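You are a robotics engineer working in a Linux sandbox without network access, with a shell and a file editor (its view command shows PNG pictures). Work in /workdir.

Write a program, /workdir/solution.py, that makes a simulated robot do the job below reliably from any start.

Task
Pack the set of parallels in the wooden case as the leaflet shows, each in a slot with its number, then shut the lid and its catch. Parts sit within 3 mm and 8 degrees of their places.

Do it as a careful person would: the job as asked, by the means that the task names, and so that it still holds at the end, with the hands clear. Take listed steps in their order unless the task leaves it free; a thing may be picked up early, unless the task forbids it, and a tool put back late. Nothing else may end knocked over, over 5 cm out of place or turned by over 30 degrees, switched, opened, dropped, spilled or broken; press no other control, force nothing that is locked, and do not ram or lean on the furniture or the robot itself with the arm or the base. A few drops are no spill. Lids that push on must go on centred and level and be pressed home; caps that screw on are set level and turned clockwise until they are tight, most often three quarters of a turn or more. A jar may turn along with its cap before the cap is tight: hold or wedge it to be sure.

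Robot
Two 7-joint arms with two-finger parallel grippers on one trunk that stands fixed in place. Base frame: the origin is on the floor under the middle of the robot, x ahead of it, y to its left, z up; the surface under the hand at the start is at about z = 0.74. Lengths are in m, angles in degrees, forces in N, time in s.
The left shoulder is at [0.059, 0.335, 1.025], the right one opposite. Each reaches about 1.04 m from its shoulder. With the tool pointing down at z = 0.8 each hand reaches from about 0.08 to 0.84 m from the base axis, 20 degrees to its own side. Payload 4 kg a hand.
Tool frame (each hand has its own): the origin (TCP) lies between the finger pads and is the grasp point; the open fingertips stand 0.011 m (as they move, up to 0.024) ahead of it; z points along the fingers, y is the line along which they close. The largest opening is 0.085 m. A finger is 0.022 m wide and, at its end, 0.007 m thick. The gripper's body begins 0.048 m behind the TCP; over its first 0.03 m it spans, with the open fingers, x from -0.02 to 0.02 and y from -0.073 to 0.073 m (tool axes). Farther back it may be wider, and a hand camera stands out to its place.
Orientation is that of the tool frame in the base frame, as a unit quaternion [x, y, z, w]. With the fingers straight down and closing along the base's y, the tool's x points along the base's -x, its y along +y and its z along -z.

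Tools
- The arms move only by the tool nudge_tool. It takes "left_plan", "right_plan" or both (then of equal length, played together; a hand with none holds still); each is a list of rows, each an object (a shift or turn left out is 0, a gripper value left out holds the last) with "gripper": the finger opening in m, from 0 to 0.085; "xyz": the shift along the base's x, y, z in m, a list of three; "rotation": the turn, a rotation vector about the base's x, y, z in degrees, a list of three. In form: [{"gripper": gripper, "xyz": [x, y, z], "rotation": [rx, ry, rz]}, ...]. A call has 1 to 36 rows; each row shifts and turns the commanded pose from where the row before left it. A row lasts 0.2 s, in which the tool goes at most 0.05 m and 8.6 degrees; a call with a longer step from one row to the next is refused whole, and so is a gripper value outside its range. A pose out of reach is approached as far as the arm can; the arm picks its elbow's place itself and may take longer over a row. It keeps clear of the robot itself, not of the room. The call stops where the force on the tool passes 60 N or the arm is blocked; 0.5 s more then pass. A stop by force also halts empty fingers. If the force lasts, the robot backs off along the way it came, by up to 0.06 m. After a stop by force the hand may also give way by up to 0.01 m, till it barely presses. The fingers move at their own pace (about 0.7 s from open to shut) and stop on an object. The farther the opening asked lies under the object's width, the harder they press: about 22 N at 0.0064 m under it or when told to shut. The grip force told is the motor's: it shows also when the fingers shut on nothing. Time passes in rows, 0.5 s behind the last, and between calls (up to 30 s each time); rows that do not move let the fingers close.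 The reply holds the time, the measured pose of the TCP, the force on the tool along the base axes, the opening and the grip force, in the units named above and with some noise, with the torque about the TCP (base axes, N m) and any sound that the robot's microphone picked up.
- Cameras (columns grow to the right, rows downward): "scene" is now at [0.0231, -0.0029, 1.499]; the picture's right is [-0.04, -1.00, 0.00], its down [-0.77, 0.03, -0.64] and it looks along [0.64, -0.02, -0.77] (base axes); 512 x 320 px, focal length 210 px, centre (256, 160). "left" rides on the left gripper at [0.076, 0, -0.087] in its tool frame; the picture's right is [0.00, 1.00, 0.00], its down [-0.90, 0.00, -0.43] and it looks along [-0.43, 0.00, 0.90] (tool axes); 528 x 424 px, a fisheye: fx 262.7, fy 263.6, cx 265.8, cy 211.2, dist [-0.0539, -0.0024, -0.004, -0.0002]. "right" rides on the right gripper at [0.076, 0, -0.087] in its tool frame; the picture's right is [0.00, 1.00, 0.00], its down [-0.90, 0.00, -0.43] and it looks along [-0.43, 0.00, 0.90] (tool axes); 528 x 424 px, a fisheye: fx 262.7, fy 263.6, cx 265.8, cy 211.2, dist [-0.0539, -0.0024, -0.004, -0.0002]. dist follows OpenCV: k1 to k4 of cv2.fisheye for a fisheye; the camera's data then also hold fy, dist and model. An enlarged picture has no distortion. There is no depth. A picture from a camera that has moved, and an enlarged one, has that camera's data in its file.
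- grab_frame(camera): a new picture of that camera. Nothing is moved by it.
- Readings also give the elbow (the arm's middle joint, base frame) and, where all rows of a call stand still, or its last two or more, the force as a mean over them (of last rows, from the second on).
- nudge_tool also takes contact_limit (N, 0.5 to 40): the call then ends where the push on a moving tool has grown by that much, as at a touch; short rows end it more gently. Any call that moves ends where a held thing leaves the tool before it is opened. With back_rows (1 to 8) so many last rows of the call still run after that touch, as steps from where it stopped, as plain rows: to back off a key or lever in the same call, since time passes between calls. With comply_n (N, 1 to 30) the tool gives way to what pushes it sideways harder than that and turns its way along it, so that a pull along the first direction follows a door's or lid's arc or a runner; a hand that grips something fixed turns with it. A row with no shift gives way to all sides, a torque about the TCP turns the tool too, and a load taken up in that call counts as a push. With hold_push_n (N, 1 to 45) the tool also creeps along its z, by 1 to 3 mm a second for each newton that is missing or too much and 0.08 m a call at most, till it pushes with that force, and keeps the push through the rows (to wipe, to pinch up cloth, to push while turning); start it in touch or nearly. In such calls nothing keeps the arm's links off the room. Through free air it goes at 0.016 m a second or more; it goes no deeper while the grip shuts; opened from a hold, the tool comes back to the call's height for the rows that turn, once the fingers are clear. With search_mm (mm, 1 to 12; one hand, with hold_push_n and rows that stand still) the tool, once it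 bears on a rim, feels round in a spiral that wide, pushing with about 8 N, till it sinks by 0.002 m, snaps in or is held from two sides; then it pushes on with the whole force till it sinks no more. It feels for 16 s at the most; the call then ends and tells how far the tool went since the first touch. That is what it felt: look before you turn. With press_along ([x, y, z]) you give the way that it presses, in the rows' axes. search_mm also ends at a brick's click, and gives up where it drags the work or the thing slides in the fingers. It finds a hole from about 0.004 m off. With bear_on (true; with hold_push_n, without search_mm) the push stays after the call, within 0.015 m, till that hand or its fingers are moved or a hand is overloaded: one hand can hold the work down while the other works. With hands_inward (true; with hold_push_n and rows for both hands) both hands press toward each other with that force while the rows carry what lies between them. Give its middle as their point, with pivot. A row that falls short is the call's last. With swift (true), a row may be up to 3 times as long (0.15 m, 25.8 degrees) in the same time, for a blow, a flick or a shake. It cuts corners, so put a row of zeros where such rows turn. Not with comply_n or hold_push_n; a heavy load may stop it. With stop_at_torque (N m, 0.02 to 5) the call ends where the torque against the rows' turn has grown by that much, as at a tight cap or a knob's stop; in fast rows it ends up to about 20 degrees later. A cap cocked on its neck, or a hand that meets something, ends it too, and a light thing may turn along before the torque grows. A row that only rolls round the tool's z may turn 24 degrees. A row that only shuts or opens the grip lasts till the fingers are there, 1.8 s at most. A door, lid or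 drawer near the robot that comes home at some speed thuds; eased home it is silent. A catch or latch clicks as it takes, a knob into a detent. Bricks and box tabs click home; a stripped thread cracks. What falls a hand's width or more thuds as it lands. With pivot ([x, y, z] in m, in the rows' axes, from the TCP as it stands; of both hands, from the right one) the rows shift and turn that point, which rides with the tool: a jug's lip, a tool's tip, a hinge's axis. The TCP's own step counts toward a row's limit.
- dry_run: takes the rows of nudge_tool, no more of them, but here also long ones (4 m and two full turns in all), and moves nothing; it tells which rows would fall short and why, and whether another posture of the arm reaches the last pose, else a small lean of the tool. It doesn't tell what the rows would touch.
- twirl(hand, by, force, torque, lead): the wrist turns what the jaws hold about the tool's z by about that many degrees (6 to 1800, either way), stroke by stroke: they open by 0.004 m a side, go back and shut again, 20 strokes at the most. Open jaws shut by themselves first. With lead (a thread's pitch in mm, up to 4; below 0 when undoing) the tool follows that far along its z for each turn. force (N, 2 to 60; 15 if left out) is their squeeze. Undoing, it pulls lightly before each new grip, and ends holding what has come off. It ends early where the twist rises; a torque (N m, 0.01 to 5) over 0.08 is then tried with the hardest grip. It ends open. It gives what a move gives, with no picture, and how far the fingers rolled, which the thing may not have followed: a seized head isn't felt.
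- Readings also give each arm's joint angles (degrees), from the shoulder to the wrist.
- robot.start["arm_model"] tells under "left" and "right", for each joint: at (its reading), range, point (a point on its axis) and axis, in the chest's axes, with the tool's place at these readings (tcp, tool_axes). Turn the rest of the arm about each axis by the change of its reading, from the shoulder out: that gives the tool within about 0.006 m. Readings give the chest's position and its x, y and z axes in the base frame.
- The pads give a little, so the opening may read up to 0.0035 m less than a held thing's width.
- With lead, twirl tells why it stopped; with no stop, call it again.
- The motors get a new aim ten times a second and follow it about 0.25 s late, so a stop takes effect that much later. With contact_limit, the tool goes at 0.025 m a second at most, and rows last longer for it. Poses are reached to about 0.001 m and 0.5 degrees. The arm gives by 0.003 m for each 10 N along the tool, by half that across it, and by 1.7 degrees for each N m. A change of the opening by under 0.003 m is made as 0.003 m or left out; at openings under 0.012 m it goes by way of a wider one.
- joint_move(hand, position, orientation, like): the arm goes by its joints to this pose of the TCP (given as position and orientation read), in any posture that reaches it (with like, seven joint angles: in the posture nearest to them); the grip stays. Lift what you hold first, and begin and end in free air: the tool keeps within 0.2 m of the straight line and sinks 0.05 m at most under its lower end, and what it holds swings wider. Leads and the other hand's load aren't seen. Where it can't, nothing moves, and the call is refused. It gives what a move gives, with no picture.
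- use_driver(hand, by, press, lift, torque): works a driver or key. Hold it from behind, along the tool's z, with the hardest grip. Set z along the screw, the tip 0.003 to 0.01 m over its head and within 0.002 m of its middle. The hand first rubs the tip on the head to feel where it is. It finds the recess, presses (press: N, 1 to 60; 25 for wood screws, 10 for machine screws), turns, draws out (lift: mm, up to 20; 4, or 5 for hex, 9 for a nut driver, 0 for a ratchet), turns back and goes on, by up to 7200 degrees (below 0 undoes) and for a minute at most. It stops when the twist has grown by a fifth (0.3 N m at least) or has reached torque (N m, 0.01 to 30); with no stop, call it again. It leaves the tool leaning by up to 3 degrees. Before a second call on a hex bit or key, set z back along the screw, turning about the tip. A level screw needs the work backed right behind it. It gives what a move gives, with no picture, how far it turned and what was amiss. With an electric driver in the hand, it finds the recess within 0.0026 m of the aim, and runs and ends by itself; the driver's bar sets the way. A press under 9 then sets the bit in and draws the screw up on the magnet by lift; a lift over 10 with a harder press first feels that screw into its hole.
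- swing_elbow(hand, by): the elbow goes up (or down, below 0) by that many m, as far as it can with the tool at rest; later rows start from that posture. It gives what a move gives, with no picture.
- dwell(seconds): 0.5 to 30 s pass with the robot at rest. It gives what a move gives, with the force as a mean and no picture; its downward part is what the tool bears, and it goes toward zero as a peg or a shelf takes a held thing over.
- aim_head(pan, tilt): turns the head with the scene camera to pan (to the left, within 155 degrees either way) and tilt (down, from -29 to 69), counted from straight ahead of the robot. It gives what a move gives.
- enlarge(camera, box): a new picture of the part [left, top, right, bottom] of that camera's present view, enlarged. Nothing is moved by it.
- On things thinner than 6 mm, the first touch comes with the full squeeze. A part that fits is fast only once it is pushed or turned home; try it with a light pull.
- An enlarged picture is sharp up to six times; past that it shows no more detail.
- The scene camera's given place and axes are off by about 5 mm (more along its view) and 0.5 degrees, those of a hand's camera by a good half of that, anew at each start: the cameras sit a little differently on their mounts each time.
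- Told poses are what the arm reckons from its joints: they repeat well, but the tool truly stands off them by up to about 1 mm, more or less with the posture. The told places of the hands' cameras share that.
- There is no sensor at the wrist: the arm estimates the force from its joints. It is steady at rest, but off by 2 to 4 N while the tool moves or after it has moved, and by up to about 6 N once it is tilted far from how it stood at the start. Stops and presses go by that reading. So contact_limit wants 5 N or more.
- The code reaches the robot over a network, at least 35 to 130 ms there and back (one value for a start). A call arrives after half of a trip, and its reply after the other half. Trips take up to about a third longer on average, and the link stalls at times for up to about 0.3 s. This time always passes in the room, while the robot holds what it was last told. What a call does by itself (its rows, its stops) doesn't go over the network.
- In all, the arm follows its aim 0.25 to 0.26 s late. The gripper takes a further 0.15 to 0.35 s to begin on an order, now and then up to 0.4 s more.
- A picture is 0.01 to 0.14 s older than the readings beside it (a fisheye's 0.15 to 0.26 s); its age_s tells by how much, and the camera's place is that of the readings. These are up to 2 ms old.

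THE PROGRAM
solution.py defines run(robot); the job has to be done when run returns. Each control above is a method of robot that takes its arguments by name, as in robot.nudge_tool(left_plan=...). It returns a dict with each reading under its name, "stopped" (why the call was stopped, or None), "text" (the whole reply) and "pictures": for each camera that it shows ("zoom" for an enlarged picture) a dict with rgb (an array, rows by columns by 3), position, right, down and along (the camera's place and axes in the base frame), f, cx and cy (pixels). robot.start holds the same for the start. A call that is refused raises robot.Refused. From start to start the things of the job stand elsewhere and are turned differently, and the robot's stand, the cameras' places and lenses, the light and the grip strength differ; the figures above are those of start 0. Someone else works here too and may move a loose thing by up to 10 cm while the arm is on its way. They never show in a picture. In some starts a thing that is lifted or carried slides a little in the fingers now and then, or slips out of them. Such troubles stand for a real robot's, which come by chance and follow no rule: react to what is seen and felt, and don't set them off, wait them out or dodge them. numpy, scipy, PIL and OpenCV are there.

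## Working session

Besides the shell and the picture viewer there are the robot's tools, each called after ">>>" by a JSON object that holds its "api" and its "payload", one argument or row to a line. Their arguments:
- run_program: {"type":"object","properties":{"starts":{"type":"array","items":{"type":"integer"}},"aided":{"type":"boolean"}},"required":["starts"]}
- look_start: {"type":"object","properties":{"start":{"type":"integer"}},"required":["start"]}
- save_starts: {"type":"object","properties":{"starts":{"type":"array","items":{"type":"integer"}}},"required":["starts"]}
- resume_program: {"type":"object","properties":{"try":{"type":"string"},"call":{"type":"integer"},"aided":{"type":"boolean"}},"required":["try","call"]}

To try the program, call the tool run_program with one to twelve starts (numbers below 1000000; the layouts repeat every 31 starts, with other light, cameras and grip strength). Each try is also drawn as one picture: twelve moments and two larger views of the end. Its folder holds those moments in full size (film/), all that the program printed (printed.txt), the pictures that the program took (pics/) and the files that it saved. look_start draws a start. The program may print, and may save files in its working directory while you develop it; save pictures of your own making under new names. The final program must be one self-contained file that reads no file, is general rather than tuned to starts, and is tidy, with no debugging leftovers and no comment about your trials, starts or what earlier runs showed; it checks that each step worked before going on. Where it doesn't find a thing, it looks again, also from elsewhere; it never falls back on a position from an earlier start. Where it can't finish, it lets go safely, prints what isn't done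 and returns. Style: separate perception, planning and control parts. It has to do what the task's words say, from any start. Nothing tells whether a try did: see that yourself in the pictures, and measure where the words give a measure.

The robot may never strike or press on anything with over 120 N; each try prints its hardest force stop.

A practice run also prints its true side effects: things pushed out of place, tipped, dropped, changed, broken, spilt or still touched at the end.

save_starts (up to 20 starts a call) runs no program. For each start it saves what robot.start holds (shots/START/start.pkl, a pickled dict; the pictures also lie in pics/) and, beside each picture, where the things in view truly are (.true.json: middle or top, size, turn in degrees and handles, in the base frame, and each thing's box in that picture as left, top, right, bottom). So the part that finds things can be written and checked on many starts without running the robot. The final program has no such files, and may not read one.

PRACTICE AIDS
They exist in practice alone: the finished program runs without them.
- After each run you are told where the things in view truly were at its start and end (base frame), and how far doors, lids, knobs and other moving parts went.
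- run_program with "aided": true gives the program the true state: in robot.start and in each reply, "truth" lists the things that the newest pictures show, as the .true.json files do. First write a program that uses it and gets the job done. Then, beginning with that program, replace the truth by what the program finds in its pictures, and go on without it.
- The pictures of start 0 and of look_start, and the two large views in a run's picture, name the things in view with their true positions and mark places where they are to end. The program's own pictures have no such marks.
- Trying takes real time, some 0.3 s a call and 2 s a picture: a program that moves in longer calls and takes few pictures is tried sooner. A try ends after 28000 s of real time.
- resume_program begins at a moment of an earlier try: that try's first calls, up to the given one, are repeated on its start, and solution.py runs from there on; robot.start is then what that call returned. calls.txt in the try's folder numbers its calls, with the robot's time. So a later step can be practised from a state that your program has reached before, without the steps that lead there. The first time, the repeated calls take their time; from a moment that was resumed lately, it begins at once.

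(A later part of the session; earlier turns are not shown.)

```bash
cd /workdir && ls -R . | head -80 && wc -l src/*.py dev/*.py
```

```text
.:
__pycache__
dev
pics
runs
shots
solution.py
src
start0

./__pycache__:
solution.cpython-313.pyc

./dev:
build.sh
exp1.py
explore_base.py
geo.py
metro.py
mont.py

./pics:
a.png
b.png
scenes.png

./runs:
003_start22
004_start0
005_start5
006_start21
007_start19
007_start5
007_start7

./runs/003_start22:
calls.txt
case_hand.pkl
case_hand.png
case_z0.pkl
case_z0.png
case_z1.pkl
case_z1.png
case_z2.pkl
case_z2.png
film
film.png
leaf_hand.pkl
leaf_hand.png
leaf_scene.pkl
leaf_scene.png
leaf_z0.pkl
leaf_z0.png
leaf_z1.pkl
leaf_z1.png
leaf_z2.pkl
leaf_z2.png
leaf_z3.pkl
leaf_z3.png
leaf_z4.pkl
leaf_z4.png
pics
printed.txt
solution.py

./runs/003_start22/film:
00_0s.png
01_0s.png
02_0s.png
03_5s.png
04_5s.png
05_5s.png
06_5s.png
07_5s.png
08_5s.png
09_9s.png
10_9s.png
11_9s.png

  127 src/00_head.py
  166 src/10_see.py
  225 src/20_plan.py
  113 src/30_arm.py
   32 dev/exp1.py
   36 dev/explore_base.py
   34 dev/geo.py
   71 dev/metro.py
   13 dev/mont.py
  817 total
```

```bash
cd /workdir && cat src/00_head.py src/10_see.py
```

```text
"""Packs a set of parallels into its wooden case, then shuts the lid and its catch.

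The order is the leaflet's: oilstone and oil bottle, then the parallels from the tallest
pair (at the hinge) to the lowest, then the lid, then the catch.

The file has four parts: what is known of the things, perception, planning and control.
Lengths are in metres and angles in radians, but for the rows sent to the robot.
"""
import heapq
import itertools
from dataclasses import dataclass, field, replace

import cv2
import numpy as np
from scipy.optimize import least_squares
from scipy.spatial.transform import Rotation

MM = 0.001
DEG = np.pi / 180
UP = np.array([0.0, 0.0, 1.0])


class Trouble(Exception):
    """A step did not work."""


# ======================================================================================
# The things and the robot
# ======================================================================================
TABLE_Z = 0.74

# The case's frame: origin in the middle of the insert's top, x along the slots, y to the hinge.
CASE_HALF = np.array([137.5, 97.5]) * MM
CASE_HEIGHT = 28 * MM
INSERT_Z = TABLE_Z + CASE_HEIGHT
RECESS_DEPTH = 10 * MM
SLOT_X, SLOT_PITCH, SLOT_LENGTH, SLOT_WIDTH = 73.9 * MM, 22 * MM, 101.5 * MM, 4.8 * MM
SIZES = (46, 42, 38, 34, 30, 26, 22, 18)                # the slots' numbers, from the hinge on
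SLOT_Y = {size: (3.5 - row) * SLOT_PITCH for row, size in enumerate(SIZES)}
POCKET_Y, POCKET_SIZE = -27.9 * MM, (17.7 * MM, 72.2 * MM)
HOLE_Y, HOLE_RADIUS = 52 * MM, 11.8 * MM
ARROW_SIZE = (6.4 * MM, 7.0 * MM)                       # the triangles beside each number
ARROWS = np.array([[side * SLOT_X + end * 21 * MM, y - 9 * MM, 0.0]
                   for side in (-1, 1) for end in (-1, 1) for y in SLOT_Y.values()])
HINGE = np.array([0.0, 99.0, 0.3]) * MM
LID_OPEN, LID_LENGTH, LID_DEPTH, LID_WALL = 100 * DEG, 196.5 * MM, 48 * MM, 7.5 * MM
HASP_PIVOT = np.array([198.7, 18.0]) * MM               # along the lid, and up from its rim
HASP_LENGTH, HASP_WIDTH, HASP_LIP = 38 * MM, 26 * MM, 12 * MM

PLATE_LENGTH, PLATE_THICKNESS = 100 * MM, 4 * MM
RACK_FLOOR_Z, RACK_TOP_Z = TABLE_Z + 7 * MM, TABLE_Z + 15 * MM
STONE_SIZE = np.array([70.0, 16.0, 20.0]) * MM
BOTTLE_RADIUS, BOTTLE_BODY, BOTTLE_HEIGHT = 11 * MM, 25.5 * MM, 42 * MM
CAP_RADIUS, CAP_HEIGHT = 6.2 * MM, 13.5 * MM

UPPER_ARM, FOREARM, WRIST_TO_TCP = 0.4208, 0.3143, 0.3095
FINGER_WIDTH, FULL_OPENING = 22 * MM, 85 * MM
CAMERA_PLACE = np.array([0.0763, 0.0, -0.0866])         # in the tool's frame
CAMERA_AXES = np.array([[0.0, -0.9026, -0.4305], [1.0, 0.0, 0.0], [0.0, -0.4305, 0.9026]])


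def unit(v):
    return v / np.linalg.norm(v, axis=-1, keepdims=True)


def wrap(angle, period=2 * np.pi):
    return (angle + period / 2) % period - period / 2


def turn(vector):
    """The rotation matrix of a rotation vector, or of several."""
    return Rotation.from_rotvec(vector).as_matrix()


def azimuth(v):
    return np.arctan2(v[..., 1], v[..., 0])


def heading(angle):
    return np.array([np.cos(angle), np.sin(angle), 0.0])


@dataclass
class Frame:
    """A rigid frame: its origin, and its axes as columns."""
    p: np.ndarray
    R: np.ndarray = field(default_factory=lambda: np.eye(3))

    @staticmethod
    def level(x, y, z, yaw=0.0):
        return Frame(np.array([x, y, z], float), turn(yaw * UP))

    @property
    def yaw(self):
        return azimuth(self.R[:, 0])

    def __call__(self, points):
        return self.p + np.asarray(points) @ self.R.T

    def local(self, points):
        return (np.asarray(points) - self.p) @ self.R

    def __matmul__(self, other):
        return Frame(self(other.p), self.R @ other.R)

    def inverse(self):
        return Frame(-self.p @ self.R, self.R.T)

    def shifted(self, by):
        return Frame(self.p + by, self.R)

    def turned(self, vector, about):
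        spin = turn(vector)
        return Frame(about + spin @ (self.p - about), spin @ self.R)


def lid_frame(case, angle):
    """The lid opened by `angle`: origin on the hinge, axes like the case's when it is shut."""
    return case @ Frame(HINGE, turn([-angle, 0.0, 0.0]))


def tip_reach(opening):
    """How far the fingertips stand ahead of the TCP; they swing back as the fingers open."""
    link, out = 57.2 * MM, opening / 2 - 5 * MM
    return 24 * MM - 0.93 * (link - np.sqrt(link ** 2 - out ** 2))


# ======================================================================================
# Perception
# ======================================================================================
class View:
    """One picture with its camera, which sits off its told place by the frame `mount`."""

    def __init__(self, picture, mount=None, tint=None):
        self.picture, self.rgb = picture, picture['rgb']
        axes = np.array([picture['right'], picture['down'], picture['along']]).T
        self.told = Frame(np.array(picture['position']), Rotation.from_matrix(axes).as_matrix())
        self.camera = self.told if mount is None else self.told @ mount
        self.focal = np.array([picture['f'], picture.get('fy', picture['f'])])
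        self.centre = np.array([picture['cx'], picture['cy']]) - 0.5
        self.lens = picture['dist'] if picture.get('model') == 'fisheye' else None
        self.tint = tint

    def pixels(self, seen):
        """The pixels of points given in the camera's frame."""
        if self.lens is None:
            return self.centre + self.focal * seen[..., :2] / np.maximum(seen[..., 2:], 1e-4)
        off = np.linalg.norm(seen[..., :2], axis=-1, keepdims=True) + 1e-9
        angle = np.minimum(np.arctan2(off, seen[..., 2:]), 1.4)
        bent = angle * np.polyval(np.r_[self.lens[::-1], 1.0], angle ** 2)
        return self.centre + self.focal * bent * seen[..., :2] / off

    def project(self, points):
        return self.pixels(self.camera.local(points))

    def shows(self, points, border=2):
        pixels = self.project(points)
        size = np.array(self.rgb.shape[1::-1])
        return np.all((pixels > border) & (pixels < size - 1 - border), axis=-1)

    def colours(self, points):
        """The picture's colours at a two-dimensional array of points; black outside it."""
        pixels = self.project(points).astype(np.float32)
        return cv2.remap(self.rgb.astype(np.float32), pixels, None, cv2.INTER_LINEAR)


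class Patch:
    """A rectangle in a frame's xy plane, as a grid on which pictures are laid flat."""

    def __init__(self, frame, half, step):
        self.frame, self.step = frame, step
        self.count = np.round(np.array(half) / step).astype(int)
        x, y = np.meshgrid(*[np.arange(-n, n + 1) * step for n in self.count])
        self.xy = np.stack([x, y], axis=-1)
        self.points = frame(np.stack([x, y, 0 * x], axis=-1))

    def point(self, column, row):
        return self.frame(np.r_[(np.array([column, row]) - self.count) * self.step, 0.0])


def brightness(rgb):
    return np.log(rgb.mean(axis=-1) + 12.0).astype(np.float32)


def peak(scores):
    """The height of a score map's peak, and its column and row to a fraction of a cell."""
    row, column = np.unravel_index(np.argmax(scores), scores.shape)
    place = []
    for line, k in ((scores[row], column), (scores[:, column], row)):
        inner = 0 < k < len(line) - 1
        bend = 2 * line[k] - line[k - 1] - line[k + 1] if inner else 0.0
        place.append(k + (0.5 * (line[k + 1] - line[k - 1]) / bend if bend > 0 else 0.0))
    return scores[row, column], place


# ---- the case ------------------------------------------------------------------------
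def insert_pattern(step):
    """The insert from above: light, with its recesses dark and its lettering grey."""
    fine = Patch(Frame(np.zeros(3)), (CASE_HALF - [12 * MM, 6 * MM]) // step * step, step / 4)
    x, y = np.abs(fine.xy[..., 0]), fine.xy[..., 1]
    shade = np.ones(x.shape, np.float32)
    for slot_y in SLOT_Y.values():
        shade[(np.abs(x - SLOT_X) < 24 * MM) & (np.abs(y - slot_y + 8.3 * MM) < 2.8 * MM)] = 0.8
        shade[(np.abs(x - SLOT_X) < SLOT_LENGTH / 2) & (np.abs(y - slot_y) < SLOT_WIDTH / 2)] = 0
    shade[(x < POCKET_SIZE[0] / 2) & (np.abs(y - POCKET_Y) < POCKET_SIZE[1] / 2)] = 0
    shade[np.hypot(x, y - HOLE_Y) < HOLE_RADIUS] = 0
    return cv2.GaussianBlur(shade, (0, 0), 2.5)[::4, ::4]


def match_insert(view, around, half, yaws, step):
    """The best place of the insert's pattern near a frame, and how well it fits (up to 1)."""
    pattern = insert_pattern(step)
    patch = Patch(around, (half, half), step)
    flat = brightness(view.colours(patch.points))
    flat = np.clip(flat - cv2.GaussianBlur(flat, (0, 0), 20 * MM / step), -0.6, 0.3)
    middle, best = tuple(patch.count.astype(float)), (-1.0, None)
    for yaw in yaws:
        turned = cv2.warpAffine(flat, cv2.getRotationMatrix2D(middle, yaw / DEG, 1), flat.shape)
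        noise = np.random.default_rng(0).normal(0, 0.01, flat.shape).astype(np.float32)
        score, place = peak(cv2.matchTemplate(turned + noise, pattern, cv2.TM_CCOEFF_NORMED))
        if score > best[0]:
            shift = (np.array(place) + np.array(pattern.shape[::-1]) // 2 - patch.count) * step
            best = score, around @ Frame.level(0, 0, 0, yaw) @ Frame(np.r_[shift, 0.0])
    return best


def find_case(view):
    """The open case anywhere on the bench, or None."""
    bench = Frame.level(0.65, 0.0, INSERT_Z)
    _, rough = match_insert(view, bench, 0.45, np.arange(0, 180, 3) * DEG, 3 * MM)
    yaws = [side + k * DEG for side in (0, np.pi) for k in range(-3, 4)]
    score, case = match_insert(view, rough, 0.19, yaws, 1.5 * MM)
    return case if score > 0.45 else None


def find_arrows(view, case, search):
    """Which of the insert's printed triangles show near their places, and at which pixels."""
    step, (width, height) = 0.2 * MM, ARROW_SIZE
    fine = Patch(Frame(np.zeros(3)), (4.6 * MM, 4.8 * MM), step / 4)
    rise = fine.xy[..., 1] / height + 1 / 3 + 0.1
    outside = (rise < 0) | (np.abs(fine.xy[..., 0]) > width / 2 * (1 - rise))
    pattern = cv2.GaussianBlur(outside.astype(np.float32), (0, 0), 6)[::4, ::4]
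    lift = np.array([0.0, 0.1 * height, 0.0])
    found, pixels = [], []
    for k in np.flatnonzero(view.shows(case(ARROWS), border=12)):
        patch = Patch(case @ Frame(ARROWS[k] + lift), fine.count * fine.step + search, step)
        scores = cv2.matchTemplate(view.colours(patch.points).mean(axis=-1), pattern,
                                   cv2.TM_CCOEFF_NORMED)
        score, place = peak(scores)
        if score > 0.85 and 0 < min(place) and max(place) < len(scores) - 1:
            middle = patch.point(*(place + np.array(pattern.shape[::-1]) // 2))
            found.append(k)
            pixels.append(view.project(middle - case.R @ lift))
    return np.array(found, int), np.array(pixels).reshape(-1, 2)


def refine_case(view, case, search=4 * MM, least=5):
    """The case's frame to a tenth of a millimetre from an enlarged picture, or None."""
    found, pixels = find_arrows(view, case, search)
    if len(found) < least:
        return None
    scale = np.linalg.norm(case.p - view.camera.p) / view.focal[0]

    def moved(x):
        return case @ Frame.level(*x[:3], x[3])

    def misses(x):
        seen = (view.project(moved(x)(ARROWS[found])) - pixels) * scale / (0.1 * MM)
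        return np.r_[seen.ravel(), (case.p[2] + x[2] - INSERT_Z) / MM]

    fit = least_squares(misses, np.zeros(4), loss='soft_l1', x_scale=MM)
    good = np.linalg.norm(fit.fun[:-1].reshape(-1, 2), axis=1) < 5
    return moved(fit.x) if good.sum() >= max(least, 0.7 * len(found)) else None


def fit_mount(views, cases):
    """How a hand's camera sits off its told place, from views of the case at several turns."""
    arrows = [find_arrows(view, case, 1.5 * MM) for view, case in zip(views, cases)]

    def frames(x):
        case = cases[0] @ Frame.level(x[6], x[7], INSERT_Z - cases[0].p[2], x[8])
        return Frame(x[:3], turn(x[3:6])), case

    def misses(x):
        mount, case = frames(x)
        seen = [view.pixels((view.told @ mount).local(case(ARROWS[found]))) - pixels
                for view, (found, pixels) in zip(views, arrows)]
        return np.r_[np.concatenate(seen).ravel() / 0.4, x[:3] / (3 * MM), x[3:6] / (0.3 * DEG)]

    fit = least_squares(misses, np.zeros(9), loss='soft_l1', x_scale=MM)
    return (*frames(fit.x), 0.4 * np.median(np.abs(fit.fun)))
```

```bash
cd /workdir && cat src/20_plan.py src/30_arm.py dev/exp1.py dev/build.sh dev/geo.py dev/mont.py
```

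```text
# ======================================================================================
# Planning
# ======================================================================================
# A pose is [x, y, z, yaw, lean x, lean y]: the TCP, the way the camera stands out from an
# upright tool, and the way and angle by which the fingers then swing out of the vertical.
FINGERS_DOWN = np.diag([1.0, -1.0, -1.0])
CLEARANCE = 12 * MM


def pose_axes(poses):
    poses = np.atleast_2d(poses)
    zero = np.zeros(len(poses))
    lean = turn(np.c_[poses[:, 5], -poses[:, 4], zero])
    return lean @ turn(np.c_[zero, zero, poses[:, 3]]) @ FINGERS_DOWN


def pose_frame(pose):
    return Frame(np.array(pose[:3]), pose_axes(pose)[0])


def frame_pose(frame, near_yaw):
    along = frame.R[:, 2]
    lean = along[:2] / np.sinc(np.arccos(np.clip(-along[2], -1, 1)) / np.pi)
    yaw = azimuth(turn([-lean[1], lean[0], 0.0]) @ frame.R[:, 0])
    return np.r_[frame.p, near_yaw + wrap(yaw - near_yaw), lean]


def pose_distance(a, b):
    d = np.asarray(b) - a
    return (np.linalg.norm(d[..., :3], axis=-1) + 0.06 * np.abs(d[..., 3])
            + 0.15 * np.linalg.norm(d[..., 4:], axis=-1))


def between(a, b, step=0.012):
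    return np.linspace(a, b, int(pose_distance(a, b) / step) + 2)


@dataclass
class Box:
    frame: Frame
    half: np.ndarray

    @staticmethod
    def spanning(frame, low, high):
        low, high = np.array(low, float), np.array(high, float)
        return Box(frame @ Frame((low + high) / 2), (high - low) / 2)

    def distance(self, points):
        d = np.abs(self.frame.local(points)) - self.half
        return np.linalg.norm(np.maximum(d, 0), axis=-1) + np.minimum(d.max(axis=-1), 0)

    def balls(self, step=12 * MM):
        """Points all over the box, as balls of no radius."""
        ticks = [np.linspace(-h, h, int(2 * h / step) + 2) for h in self.half]
        points = self.frame(np.array(list(itertools.product(*ticks))))
        return np.c_[points, np.zeros(len(points))]


def lid_boxes(case, angle):
    """The hollow lid and the hasp that stands out from its front."""
    lid, x, y, z = lid_frame(case, angle), CASE_HALF[0], -LID_LENGTH, LID_DEPTH
    spans = [([-x, y, z - LID_WALL], [x, 0, z]), ([-x, y, 0], [x, y + LID_WALL, z]),
             ([-x, -LID_WALL, 0], [x, 0, z]), ([-x, y, 0], [LID_WALL - x, 0, z]),
             ([x - LID_WALL, y, 0], [x, 0, z]),
             ([-HASP_WIDTH / 2, y - HASP_LENGTH - 3 * MM, 8 * MM], [HASP_WIDTH / 2, y, 30 * MM])]
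    return [Box.spanning(lid, low, high) for low, high in spans]


def hand_balls(opening):
    """The gripper, its camera and the wrist as balls [x, y, z, radius] in the tool's frame."""
    g, tip = opening / 2 / MM, tip_reach(opening) / MM
    balls = []
    for s in (-1, 1):
        for x in (-7.5, 0, 7.5):
            balls += [[x, s * (g + 3.5), tip - z, 3.5] for z in (3.5, 12, 22, 33)]
        balls += [[0, s * (g + 6), tip - z, 8] for z in (13, 23, 33)]
        knuckle = np.array([50 + 0.25 * g, -71 - 0.3 * g])
        for t in np.linspace(0, 1, 6):
            y, z = (1 - t) * np.array([g + 10, tip - 48]) + t * knuckle
            balls += [[x, s * y, z, 12] for x in (-6, 6)]
        balls += [[x, s * (8 + 0.4 * g), -45, 10] for x in (-10, 10)]
        balls += [[50, s * y, -160, 22] for y in (10, 30)]
    balls += [[0, 0, -z, 41] for z in (90, 115, 135)]
    balls += [[0, 0, -z, 48] for z in (170, 200, 230, 260, 290, 315)]
    balls += [[84, 0, -100, 21], [60, 0, -118, 14]]
    return np.array(balls) * MM


class Reach:
    """Where one arm can put its tool, with the elbow held up, and what it would touch there."""

    def __init__(self, shoulder):
        self.shoulder = np.array(shoulder)

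    def outward(self, point):
        return azimuth(np.asarray(point)[..., :3] - self.shoulder)

    def pose(self, frame):
        return frame_pose(frame, self.outward(frame.p))

    def joints(self, poses, axes):
        wrist = poses[:, :3] - WRIST_TO_TCP * axes[:, :, 2]
        span = np.linalg.norm(wrist - self.shoulder, axis=1, keepdims=True)
        along = (wrist - self.shoulder) / span
        foot = np.minimum((UPPER_ARM ** 2 - FOREARM ** 2 + span ** 2) / (2 * span), UPPER_ARM)
        rise = np.sqrt(UPPER_ARM ** 2 - foot ** 2)
        return self.shoulder + foot * along + rise * unit(UP - along * along[:, 2:]), wrist

    def slack(self, poses):
        """The least room to a joint's end; 1 is ample, and below 0 is too near."""
        poses = np.atleast_2d(poses)
        axes = pose_axes(poses)
        elbow, wrist = self.joints(poses, axes)
        x, y, z = np.einsum('ni,nij->jn', unit(wrist - elbow), axes)
        bend, roll = np.arccos(np.clip(z, -1, 1)), np.arctan2(y, x)
        span = np.linalg.norm(wrist - self.shoulder, axis=1)
        wound = np.abs(poses[:, 3] - self.outward(wrist))
        return np.min([(0.724 - span) / 0.03, (span - 0.28) / 0.03, (112 * DEG - bend) / (10 * DEG),
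                       (bend - 15 * DEG) / (10 * DEG), (160 * DEG - np.abs(roll)) / (20 * DEG),
                       (170 * DEG - wound) / (20 * DEG)], axis=0)

    def clearance(self, poses, balls, boxes):
        """The least distance of the hand's balls, and of the arm, from the boxes."""
        poses = np.atleast_2d(poses)
        axes = pose_axes(poses)
        elbow, wrist = self.joints(poses, axes)
        share = np.linspace(0, 1, 7)[:, None]
        points = np.concatenate([poses[:, None, :3] + balls[:, :3] @ axes.transpose(0, 2, 1),
                                 elbow[:, None] + share * (wrist - elbow)[:, None],
                                 elbow[:, None] + share * (self.shoulder - elbow)[:, None]], axis=1)
        radii = np.r_[balls[:, 3], np.full(2 * len(share), 0.055)]
        return np.min([(box.distance(points) - radii).min(axis=1) for box in boxes], axis=0)

    def leaned(self, pose):
        """The pose with the least lean away from the shoulder that the arm reaches."""
        out = heading(self.outward(pose))[:2]
        poses = np.array([np.r_[pose[:4], lean * DEG * out] for lean in range(0, 50, 5)])
        slack = self.slack(poses)
        return poses[np.argmax(np.minimum(slack, 0.4))]


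def find_route(reach, start, goal, balls, boxes):
    """Poses that lead from start to goal clear of the boxes, by a lazily checked roadmap."""
    ends = np.array([start, goal])
    room = np.minimum(reach.clearance(ends, balls, boxes) - 1.5 * MM, CLEARANCE)
    slack = np.minimum(reach.slack(ends) - 0.15, 0.0)
    nodes, free, random = [start, goal], {}, np.random.default_rng(1)

    def is_free(i, j):
        if (i, j) not in free:
            poses = between(nodes[i], nodes[j])
            near = pose_distance(ends[:, None], poses[None])
            needed = np.minimum((room[:, None] + 0.15 * near).min(axis=0), CLEARANCE)
            least = min([slack[k] for k in (i, j) if k < 2], default=0.0)
            free[i, j] = (reach.slack(poses).min() >= least
                          and np.all(reach.clearance(poses, balls, boxes) >= needed))
        return free[i, j]

    def shortest():
        poses = np.array(nodes)
        to_goal = pose_distance(poses, goal)
        queue, done = [(to_goal[0], 0.0, (0,))], set()
        while queue:
            _, cost, path = heapq.heappop(queue)
            if path[-1] in done or (len(path) > 1 and not is_free(*path[-2:])):
                continue
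            if path[-1] == 1:
                return [nodes[k] for k in path[1:]]
            done.add(path[-1])
            costs = cost + pose_distance(poses, nodes[path[-1]]) + 0.03
            for k in set(range(len(nodes))) - done:
                heapq.heappush(queue, (costs[k] + to_goal[k], costs[k], path + (k,)))
        return None

    if is_free(0, 1):
        return [goal]
    extra = [end + np.r_[0, 0, up, 0, 0, 0] for end in ends for up in (0.03, 0.07, 0.14, 0.25)]
    for spread in (0.08, 0.14, 0.2):
        for _ in range(70):
            pose = start + random.random() * (goal - start)
            pose[:2] += random.normal(0, spread, 2)
            pose[2] = random.uniform(TABLE_Z + 0.12, TABLE_Z + 0.38)
            pose[3] += random.normal(0, 3 * spread)
            extra.append(reach.leaned(pose))
        extra = np.array(extra)
        usable = (reach.slack(extra) > 0) & (reach.clearance(extra, balls, boxes) > CLEARANCE)
        nodes.extend(extra[usable])
        route, extra = shortest(), []
        if route:
            return route
    raise Trouble('no clear way for the arm')


def in_sight(eye, points, boxes):
    """Whether no box lies between the eye and the points."""
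    share = np.linspace(0, 0.97, 60)[:, None, None]
    line = eye + share * (np.atleast_2d(points) - eye)
    return all(box.distance(line).min() > 2 * MM for box in boxes)


def vantages(reach, now, points, height, balls, boxes, screens, yaws=None):
    """Poses from which the hand's camera looks down on the points, the handiest first."""
    points = np.atleast_2d(points)
    middle = points.mean(axis=0)
    out = reach.outward(middle)
    yaws = out + np.arange(-150, 151, 30) * DEG if yaws is None else yaws
    shifts = [np.zeros(3)] + [0.25 * height * heading(a * DEG) for a in range(0, 360, 60)]
    poses, costs = [], []
    for yaw, lean, shift, more in itertools.product(yaws, range(0, 41, 10), shifts, (1, 1.3, 1.7)):
        eye = middle + shift + more * height * UP
        poses.append(np.r_[eye, out + wrap(yaw - out), lean * DEG * heading(out)[:2]])
        costs.append(0.003 * lean + 1.5 * np.linalg.norm(shift) + 0.4 * (more - 1))
    poses = np.array(poses)
    eyes, axes = poses[:, :3].copy(), pose_axes(poses)
    poses[:, :3] -= axes @ CAMERA_PLACE
    rays = unit((points[None] - eyes[:, None]) @ (axes @ CAMERA_AXES))
    unhidden = (rays[..., 2] > np.cos(52 * DEG)) & (np.abs(rays[..., 1] + 0.24) < 0.42)
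    costs = np.array(costs) + 0.3 * pose_distance(now, poses) + 0.5 * (1 - unhidden.mean(axis=1))
    usable = np.flatnonzero((reach.slack(poses) > 0.2) & (unhidden.mean(axis=1) > 0.6))
    for k in usable[np.argsort(costs[usable])]:
        if (reach.clearance(poses[k], balls, boxes)[0] > CLEARANCE
                and in_sight(eyes[k], points, screens)):
            yield poses[k]


# ======================================================================================
# Control
# ======================================================================================
class Arm:
    """One arm with its gripper and camera."""

    def __init__(self, robot, hand):
        self.robot, self.hand, self.reading = robot, hand, robot.start
        model = robot.start['arm_model'][hand]
        chest = Frame(np.array(robot.start['chest position']), np.array(robot.start['chest axes']).T)
        self.reach = Reach(chest(model['point'][1]))
        self.roll_sign = np.sign(np.dot(model['axis'][6], model['tool_axes'][2]))
        self.wide = View(robot.start['pictures'][hand])
        self.mount, self.tint, self.load = None, None, None
        self.opening = self.read('grip_width')
        self.aim = self.measured_pose()

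    def read(self, name):
        return np.array(self.reading[f'{self.hand}_{name}'])

    @property
    def tool(self):
        return Frame(self.read('position'), Rotation.from_quat(self.read('orientation')).as_matrix())

    def measured_pose(self):
        roll = self.roll_sign * self.read('joint angles')[6] * DEG
        return frame_pose(self.tool, self.reach.outward(self.tool.p) - roll)

    def balls(self):
        balls = hand_balls(self.opening)
        return balls if self.load is None else np.vstack([balls, self.load.balls()])

    def play(self, poses, opening=None, **options):
        """Runs one row for each pose; tells whether it got to the end without a stop."""
        for first in range(0, len(poses), 36):
            part = np.vstack([self.aim, poses[first:first + 36]])
            axes = Rotation.from_matrix(pose_axes(part))
            turns = (axes[1:] * axes[:-1].inv()).as_rotvec(degrees=True)
            rows = [{'xyz': shift.tolist(), 'rotation': spin.tolist()}
                    for shift, spin in zip(np.diff(part[:, :3], axis=0), turns)]
            if opening is not None and first == 0:
                rows[0]['gripper'] = float(opening)
            self.reading = self.robot.nudge_tool(**{f'{self.hand}_plan': rows}, **options)
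            self.aim = part[-1]
            if self.reading['stopped'] or 'out of reach' in self.reading['text']:
                self.aim = frame_pose(self.tool, self.measured_pose()[3])
                return False
        return True

    def rows_through(self, poses, speed):
        """Row poses along straight lines through the poses, eased at every corner."""
        rows, start = [], self.aim
        for goal in poses:
            d = goal - start
            count = max(np.linalg.norm(d[:3]) / (0.2 * speed),
                        (abs(d[3]) + np.linalg.norm(d[4:])) / (8 * DEG))
            count = int(np.ceil(count)) + (2 if count > 1 else 1)
            pace = np.minimum(np.minimum(np.arange(count), np.arange(count)[::-1]) + 1, 3.0)
            pace = np.minimum(pace, 2.0) / 2
            rows.extend(start + np.cumsum(pace)[:, None] / pace.sum() * d)
            start = goal
        return rows

    def follow(self, poses, speed=0.2, opening=None, rest=0, **options):
        rows = self.rows_through(poses, speed)
        if opening is not None:
            self.opening = opening
        return self.play(np.array(rows + rows[-1:] * rest), opening, **options)

    def pose(self, frame):
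        """The frame as a pose on the wrist's present winding."""
        return frame_pose(frame, self.aim[3])

    def travel(self, goal, boxes, opening=None, rest=0):
        """Goes to a pose through free air."""
        self.raise_elbow()
        balls = self.balls()
        if opening is not None:
            balls = np.vstack([balls, hand_balls(opening)])
        route = find_route(self.reach, self.aim, goal, balls, boxes)
        if not self.follow(route, 0.2 if self.load is None else 0.15, opening, rest):
            raise Trouble(f'the {self.hand} arm was stopped on its way: {self.reading["stopped"]}')

    def raise_elbow(self):
        poses = self.aim[None]
        sag = self.reach.joints(poses, pose_axes(poses))[0][0, 2] - self.read('elbow')[2]
        if sag > 0.025:
            self.reading = self.robot.swing_elbow(hand=self.hand, by=float(sag))

    def grip(self, opening):
        self.opening = opening
        self.play(np.array([self.aim] * 2), opening)
        return self.read('grip_width')

    def view(self, picture):
        return View(picture, self.mount, self.tint)

    def look(self):
        return self.view(self.robot.grab_frame(camera=self.hand)['pictures'][self.hand])

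    def zoom(self, points):
        """An enlarged picture of the points."""
        camera = self.tool @ Frame(CAMERA_PLACE, CAMERA_AXES)
        camera = camera if self.mount is None else camera @ self.mount
        pixels = self.wide.pixels(camera.local(points))
        size = np.array(self.wide.rgb.shape[1::-1])
        low, high = np.clip(pixels.min(axis=0), 0, size), np.clip(pixels.max(axis=0), 0, size)
        half = np.clip((high - low).max() / 2 + 4, 30, size.min() / 2 - 1)
        middle = np.clip((low + high) / 2, half, size - half)
        box = [int(v) for v in np.r_[middle - half, middle + half]]
        return self.view(self.robot.enlarge(camera=self.hand, box=box)['pictures']['zoom'])


import pickle, time
def run(robot):
    arms={h:Arm(robot,h) for h in('left','right')}
    TABLE=[Box.spanning(Frame(np.zeros(3)),[0.2,-1,0],[1.5,1,TABLE_Z])]
    SKY=TABLE+[Box.spanning(Frame(np.zeros(3)),[0.35,-0.45,0],[1.5,0.6,1.03])]
    def eye(arm,x,y,z,lean):
        out=arm.reach.outward([x,y,z]); pose=np.r_[x,y,z,0,lean*DEG*heading(out)[:2]]
        pose[:3]-=pose_axes(pose)[0]@CAMERA_PLACE; return pose
    for h,a in arms.items():
        s=1 if h=='left' else -1
        up=a.aim.copy(); up[2]=1.10; a.follow([up,eye(a,0.58,0.33*s,1.19,5)],rest=1); print(a.reading['time_s'],a.reading['stopped'],a.read('joint angles'),a.read('elbow'),a.reach.slack(a.aim)); a.look()
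    L=arms['left']; home={h:a.aim.copy() for h,a in arms.items()}
    L.travel(eye(L,0.68,0.02,1.18,15),SKY,rest=1); print(L.read('joint angles'),L.reach.slack(L.aim))
    t=time.process_time(); case=find_case(L.look()); print(case.p,case.yaw/DEG,time.process_time()-t)
    for h,a in arms.items():
        lid=lid_boxes(case,LID_OPEN)
        boxes=TABLE+lid+[Box.spanning(Frame(np.zeros(3)),[0.3,-0.6,0],[1.5,0.6,0.82])]
        pts=case(ARROWS[[0,7,24,31]]*1.15)
        views=[];cases=[]
        out=a.reach.outward(case.p)
        for yaws in (np.array([60,80,100,120]),-np.array([60,80,100,120]),np.array([-20,0,20])):
            t=time.process_time()
            pose=next(vantages(a.reach,a.aim,pts,0.24,a.balls(),boxes,lid,out+yaws*DEG))
            a.travel(pose,boxes,rest=2)
            v=a.zoom(pts)
            sc,c=match_insert(v,case,0.15,np.arange(-2,2.1,0.5)*DEG,1*MM); c2=refine_case(v,c)
            print(h,a.reading['time_s'],pose.round(3),a.read('joint angles'),sc,c2.p.round(4),round(c2.yaw/DEG,2),time.process_time()-t)
            views.append(v);cases.append(c2)
        for sel in ([0,1],[0,1,2]):
            m,c,e=fit_mount([views[i] for i in sel],[cases[i] for i in sel]); print('mount',(m.p*1000).round(2),Rotation.from_matrix(m.R).as_rotvec(degrees=True).round(2),c.p.round(4),round(c.yaw/DEG,2),e)
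        pickle.dump(([v.picture for v in views],[(c.p,c.R) for c in cases]),open(f'cal_{h}.pkl','wb'))
        a.travel(home[h],boxes)
#!/bin/bash
# build.sh [extra files...]: joins src/*.py (+ extras) into solution.py
cd /workdir; cat src/*.py "$@" > solution.py; python3 -m py_compile solution.py && wc -l solution.py
import numpy as np, cv2, pickle
from scipy.spatial.transform import Rotation as R
np.set_printoptions(precision=4,suppress=True,linewidth=200)
def load(p): return pickle.load(open(p+'.pkl','rb'))
def proj(c,P):
    d=np.asarray(P,float)-c['position']; x,y,z=d@c['right'],d@c['down'],d@c['along']
    if c.get('model')=='fisheye':
        r=np.hypot(x,y)+1e-12; th=np.arctan2(r,z); k=c['dist']; td=th*(1+k[0]*th**2+k[1]*th**4+k[2]*th**6+k[3]*th**8)
        return np.stack([c['cx']+c['f']*td*x/r,c['cy']+c['fy']*td*y/r],-1)
    return np.stack([c['cx']+c['f']*x/z,c['cy']+c['f']*y/z],-1)
def ray(c,u):
    x=(u[0]-c['cx'])/c['f']; y=(u[1]-c['cy'])/c.get('fy',c['f'])
    if c.get('model')=='fisheye':
        td=np.hypot(x,y); th=td; k=c['dist']
        for _ in range(20): th=td/(1+k[0]*th**2+k[1]*th**4+k[2]*th**6+k[3]*th**8)
        v=np.array([np.sin(th)*x/td,np.sin(th)*y/td,np.cos(th)])
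    else: v=np.array([x,y,1.])
    d=v[0]*c['right']+v[1]*c['down']+v[2]*c['along']; return d/np.linalg.norm(d)
def onz(c,u,z):
    d=ray(c,u); return c['position']+d*(z-c['position'][2])/d[2]
def rect(c,o,ex,ey,xr,yr,res):
    xs=np.arange(xr[0],xr[1],res); ys=np.arange(yr[1],yr[0],-res)
    P=np.array(o)+xs[None,:,None]*np.array(ex)+ys[:,None,None]*np.array(ey)
    u=proj(c,P).astype(np.float32)
    return cv2.remap(c['rgb'][:,:,::-1].copy(),u[...,0],u[...,1],cv2.INTER_CUBIC)
def grid(im,xr,yr,res,step=0.01):
    im=im.copy()
    for x in np.arange(np.ceil(xr[0]/step)*step,xr[1],step):
        u=int(round((x-xr[0])/res)); cv2.line(im,(u,0),(u,8),(0,0,255),1); cv2.putText(im,str(int(round(x*1000))),(u-10,20),0,0.35,(0,0,255),1)
        for y in np.arange(np.ceil(yr[0]/step)*step,yr[1],step):
            v=int(round((yr[1]-y)/res)); cv2.circle(im,(u,v),1,(0,0,255),-1)
    for y in np.arange(np.ceil(yr[0]/step)*step,yr[1],step):
        v=int(round((yr[1]-y)/res)); cv2.putText(im,str(int(round(y*1000))),(0,v+4),0,0.35,(0,0,255),1)
    return im
import sys,cv2,numpy as np
# usage: mont.py out ncol size files...
out,nc,sz=sys.argv[1],int(sys.argv[2]),int(sys.argv[3])
ims=[]
for f in sys.argv[4:]:
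    i=cv2.imread(f)
    if i is None: print('missing',f); continue
    s=sz/max(i.shape[:2]); i=cv2.resize(i,None,fx=s,fy=s,interpolation=cv2.INTER_CUBIC if s>1 else cv2.INTER_AREA)
    cv2.putText(i,f.split('/')[-1][:-4],(3,12),0,0.45,(0,255,255),1); ims.append(i)
H=max(i.shape[0] for i in ims)
ims=[cv2.copyMakeBorder(i,0,H-i.shape[0],0,sz-i.shape[1],0) for i in ims]
while len(ims)%nc: ims.append(np.zeros_like(ims[0]))
cv2.imwrite(out,np.vstack([np.hstack(ims[k:k+nc]) for k in range(0,len(ims),nc)]))
```

```bash
cd /workdir && for s in 19 7 5; do ls runs/007_start$s/pics | head -30; done; python3 dev/mont.py pics/a.png 3 528 runs/007_start19/pics/*left.png runs/007_start19/pics/*right.png runs/007_start7/pics/*left.png  runs/007_start7/pics/*right.png; cat runs/007_start19/printed.txt | head -60
```

```text
000_left.json
000_left.png
000_right.json
000_right.png
000_scene.json
000_scene.png
003_left.json
003_left.png
006_right.json
006_right.png
008_left.json
008_left.png
011_zoom.json
011_zoom.png
013_zoom.json
013_zoom.png
016_zoom.json
016_zoom.png
020_zoom.json
020_zoom.png
023_zoom.json
023_zoom.png
025_zoom.json
025_zoom.png
000_left.json
000_left.png
000_right.json
000_right.png
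000_scene.json
000_scene.png
003_left.json
003_left.png
006_right.json
006_right.png
008_left.json
008_left.png
011_zoom.json
011_zoom.png
014_zoom.json
014_zoom.png
016_zoom.json
016_zoom.png
020_zoom.json
020_zoom.png
023_zoom.json
023_zoom.png
025_zoom.json
025_zoom.png
000_left.json
000_left.png
000_right.json
000_right.png
000_scene.json
000_scene.png
003_left.json
003_left.png
006_right.json
006_right.png
008_left.json
008_left.png
011_zoom.json
011_zoom.png
014_zoom.json
014_zoom.png
016_zoom.json
016_zoom.png
020_zoom.json
020_zoom.png
023_zoom.json
023_zoom.png
026_zoom.json
026_zoom.png
6.8 None [ 2.2 15.1  3.1 79.5 -0.7 80.4  0.9] [0.1701 0.331  1.431 ] [3.15872337]
13.8 None [-11.7  16.1 -15.8  79.    4.5  80.5  -4.1] [ 0.1721 -0.3589  1.4288] [3.15361963]
[ 29.4  37.6  -1.2  48.7   1.5  78.7 -30.3] [1.68090467]
[ 0.77017106 -0.02138703  0.768     ] 102.0 0.361908279
left 19.7 [ 0.715 -0.023  0.913  0.582  0.313 -0.154] [ 30.8  52.4   5.6  51.9  -4.7  55.9 -59.4] 0.8526081 [ 0.7693 -0.021   0.774 ] 102.03 0.24305742799999996
left 24.6 [ 0.804  0.043  0.914 -1.512  0.313 -0.154] [ 16.9  64.3 -16.5  27.9  14.4  68.7  61.9] 0.8321619 [ 0.7677 -0.0218  0.7738] 102.06 0.24334216799999986
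left 27.4 [ 0.758  0.021  0.902 -0.814  0.313 -0.154] [20.3 56.5 -9.5 46.3  8.7 57.4 19.3] 0.8461307 [ 0.7679 -0.0218  0.7737] 102.04 0.20374434600000013
mount [-0.43 -1.7   5.94] [ 0.05 -0.05  0.02] [ 0.7702 -0.0218  0.768 ] 102.0 0.06936609851074138
mount [-0.86 -1.92  5.85] [ 0.09 -0.25  0.76] [ 0.7704 -0.021   0.768 ] 101.27 0.10003799062950236
right 36.3 [ 0.766 -0.081  0.922  1.811  0.32   0.14 ] [  7.7  56.3 -31.6  48.3  29.2  60.9  71.5] 0.8600066 [ 0.7756 -0.0218  0.7676] 101.98 0.2594632699999999
right 42.3 [ 0.722 -0.002  0.92  -0.981  0.16   0.07 ] [ 25.6  62.4  -4.1  26.8   4.2  81.  -83.7] 0.8698544 [ 0.7708 -0.0219  0.7662] 102.05 0.19208013800000012
right 45.6 [ 0.719 -0.018  0.91   0.066  0.16   0.07 ] [ 22.2  60.3 -12.2  34.1  11.4  76.3 -25.2] 0.8579143 [ 0.7723 -0.0233  0.7661] 101.98 0.19633114200000001
mount [-2.19  0.15 -1.43] [ 0.09 -0.06  0.13] [ 0.7729 -0.0215  0.768 ] 101.87 0.07509048331425616
mount [-2.63 -0.08 -1.74] [ 0.04  0.15 -0.09] [ 0.7729 -0.0215  0.768 ] 102.14 0.17326029321426972
```

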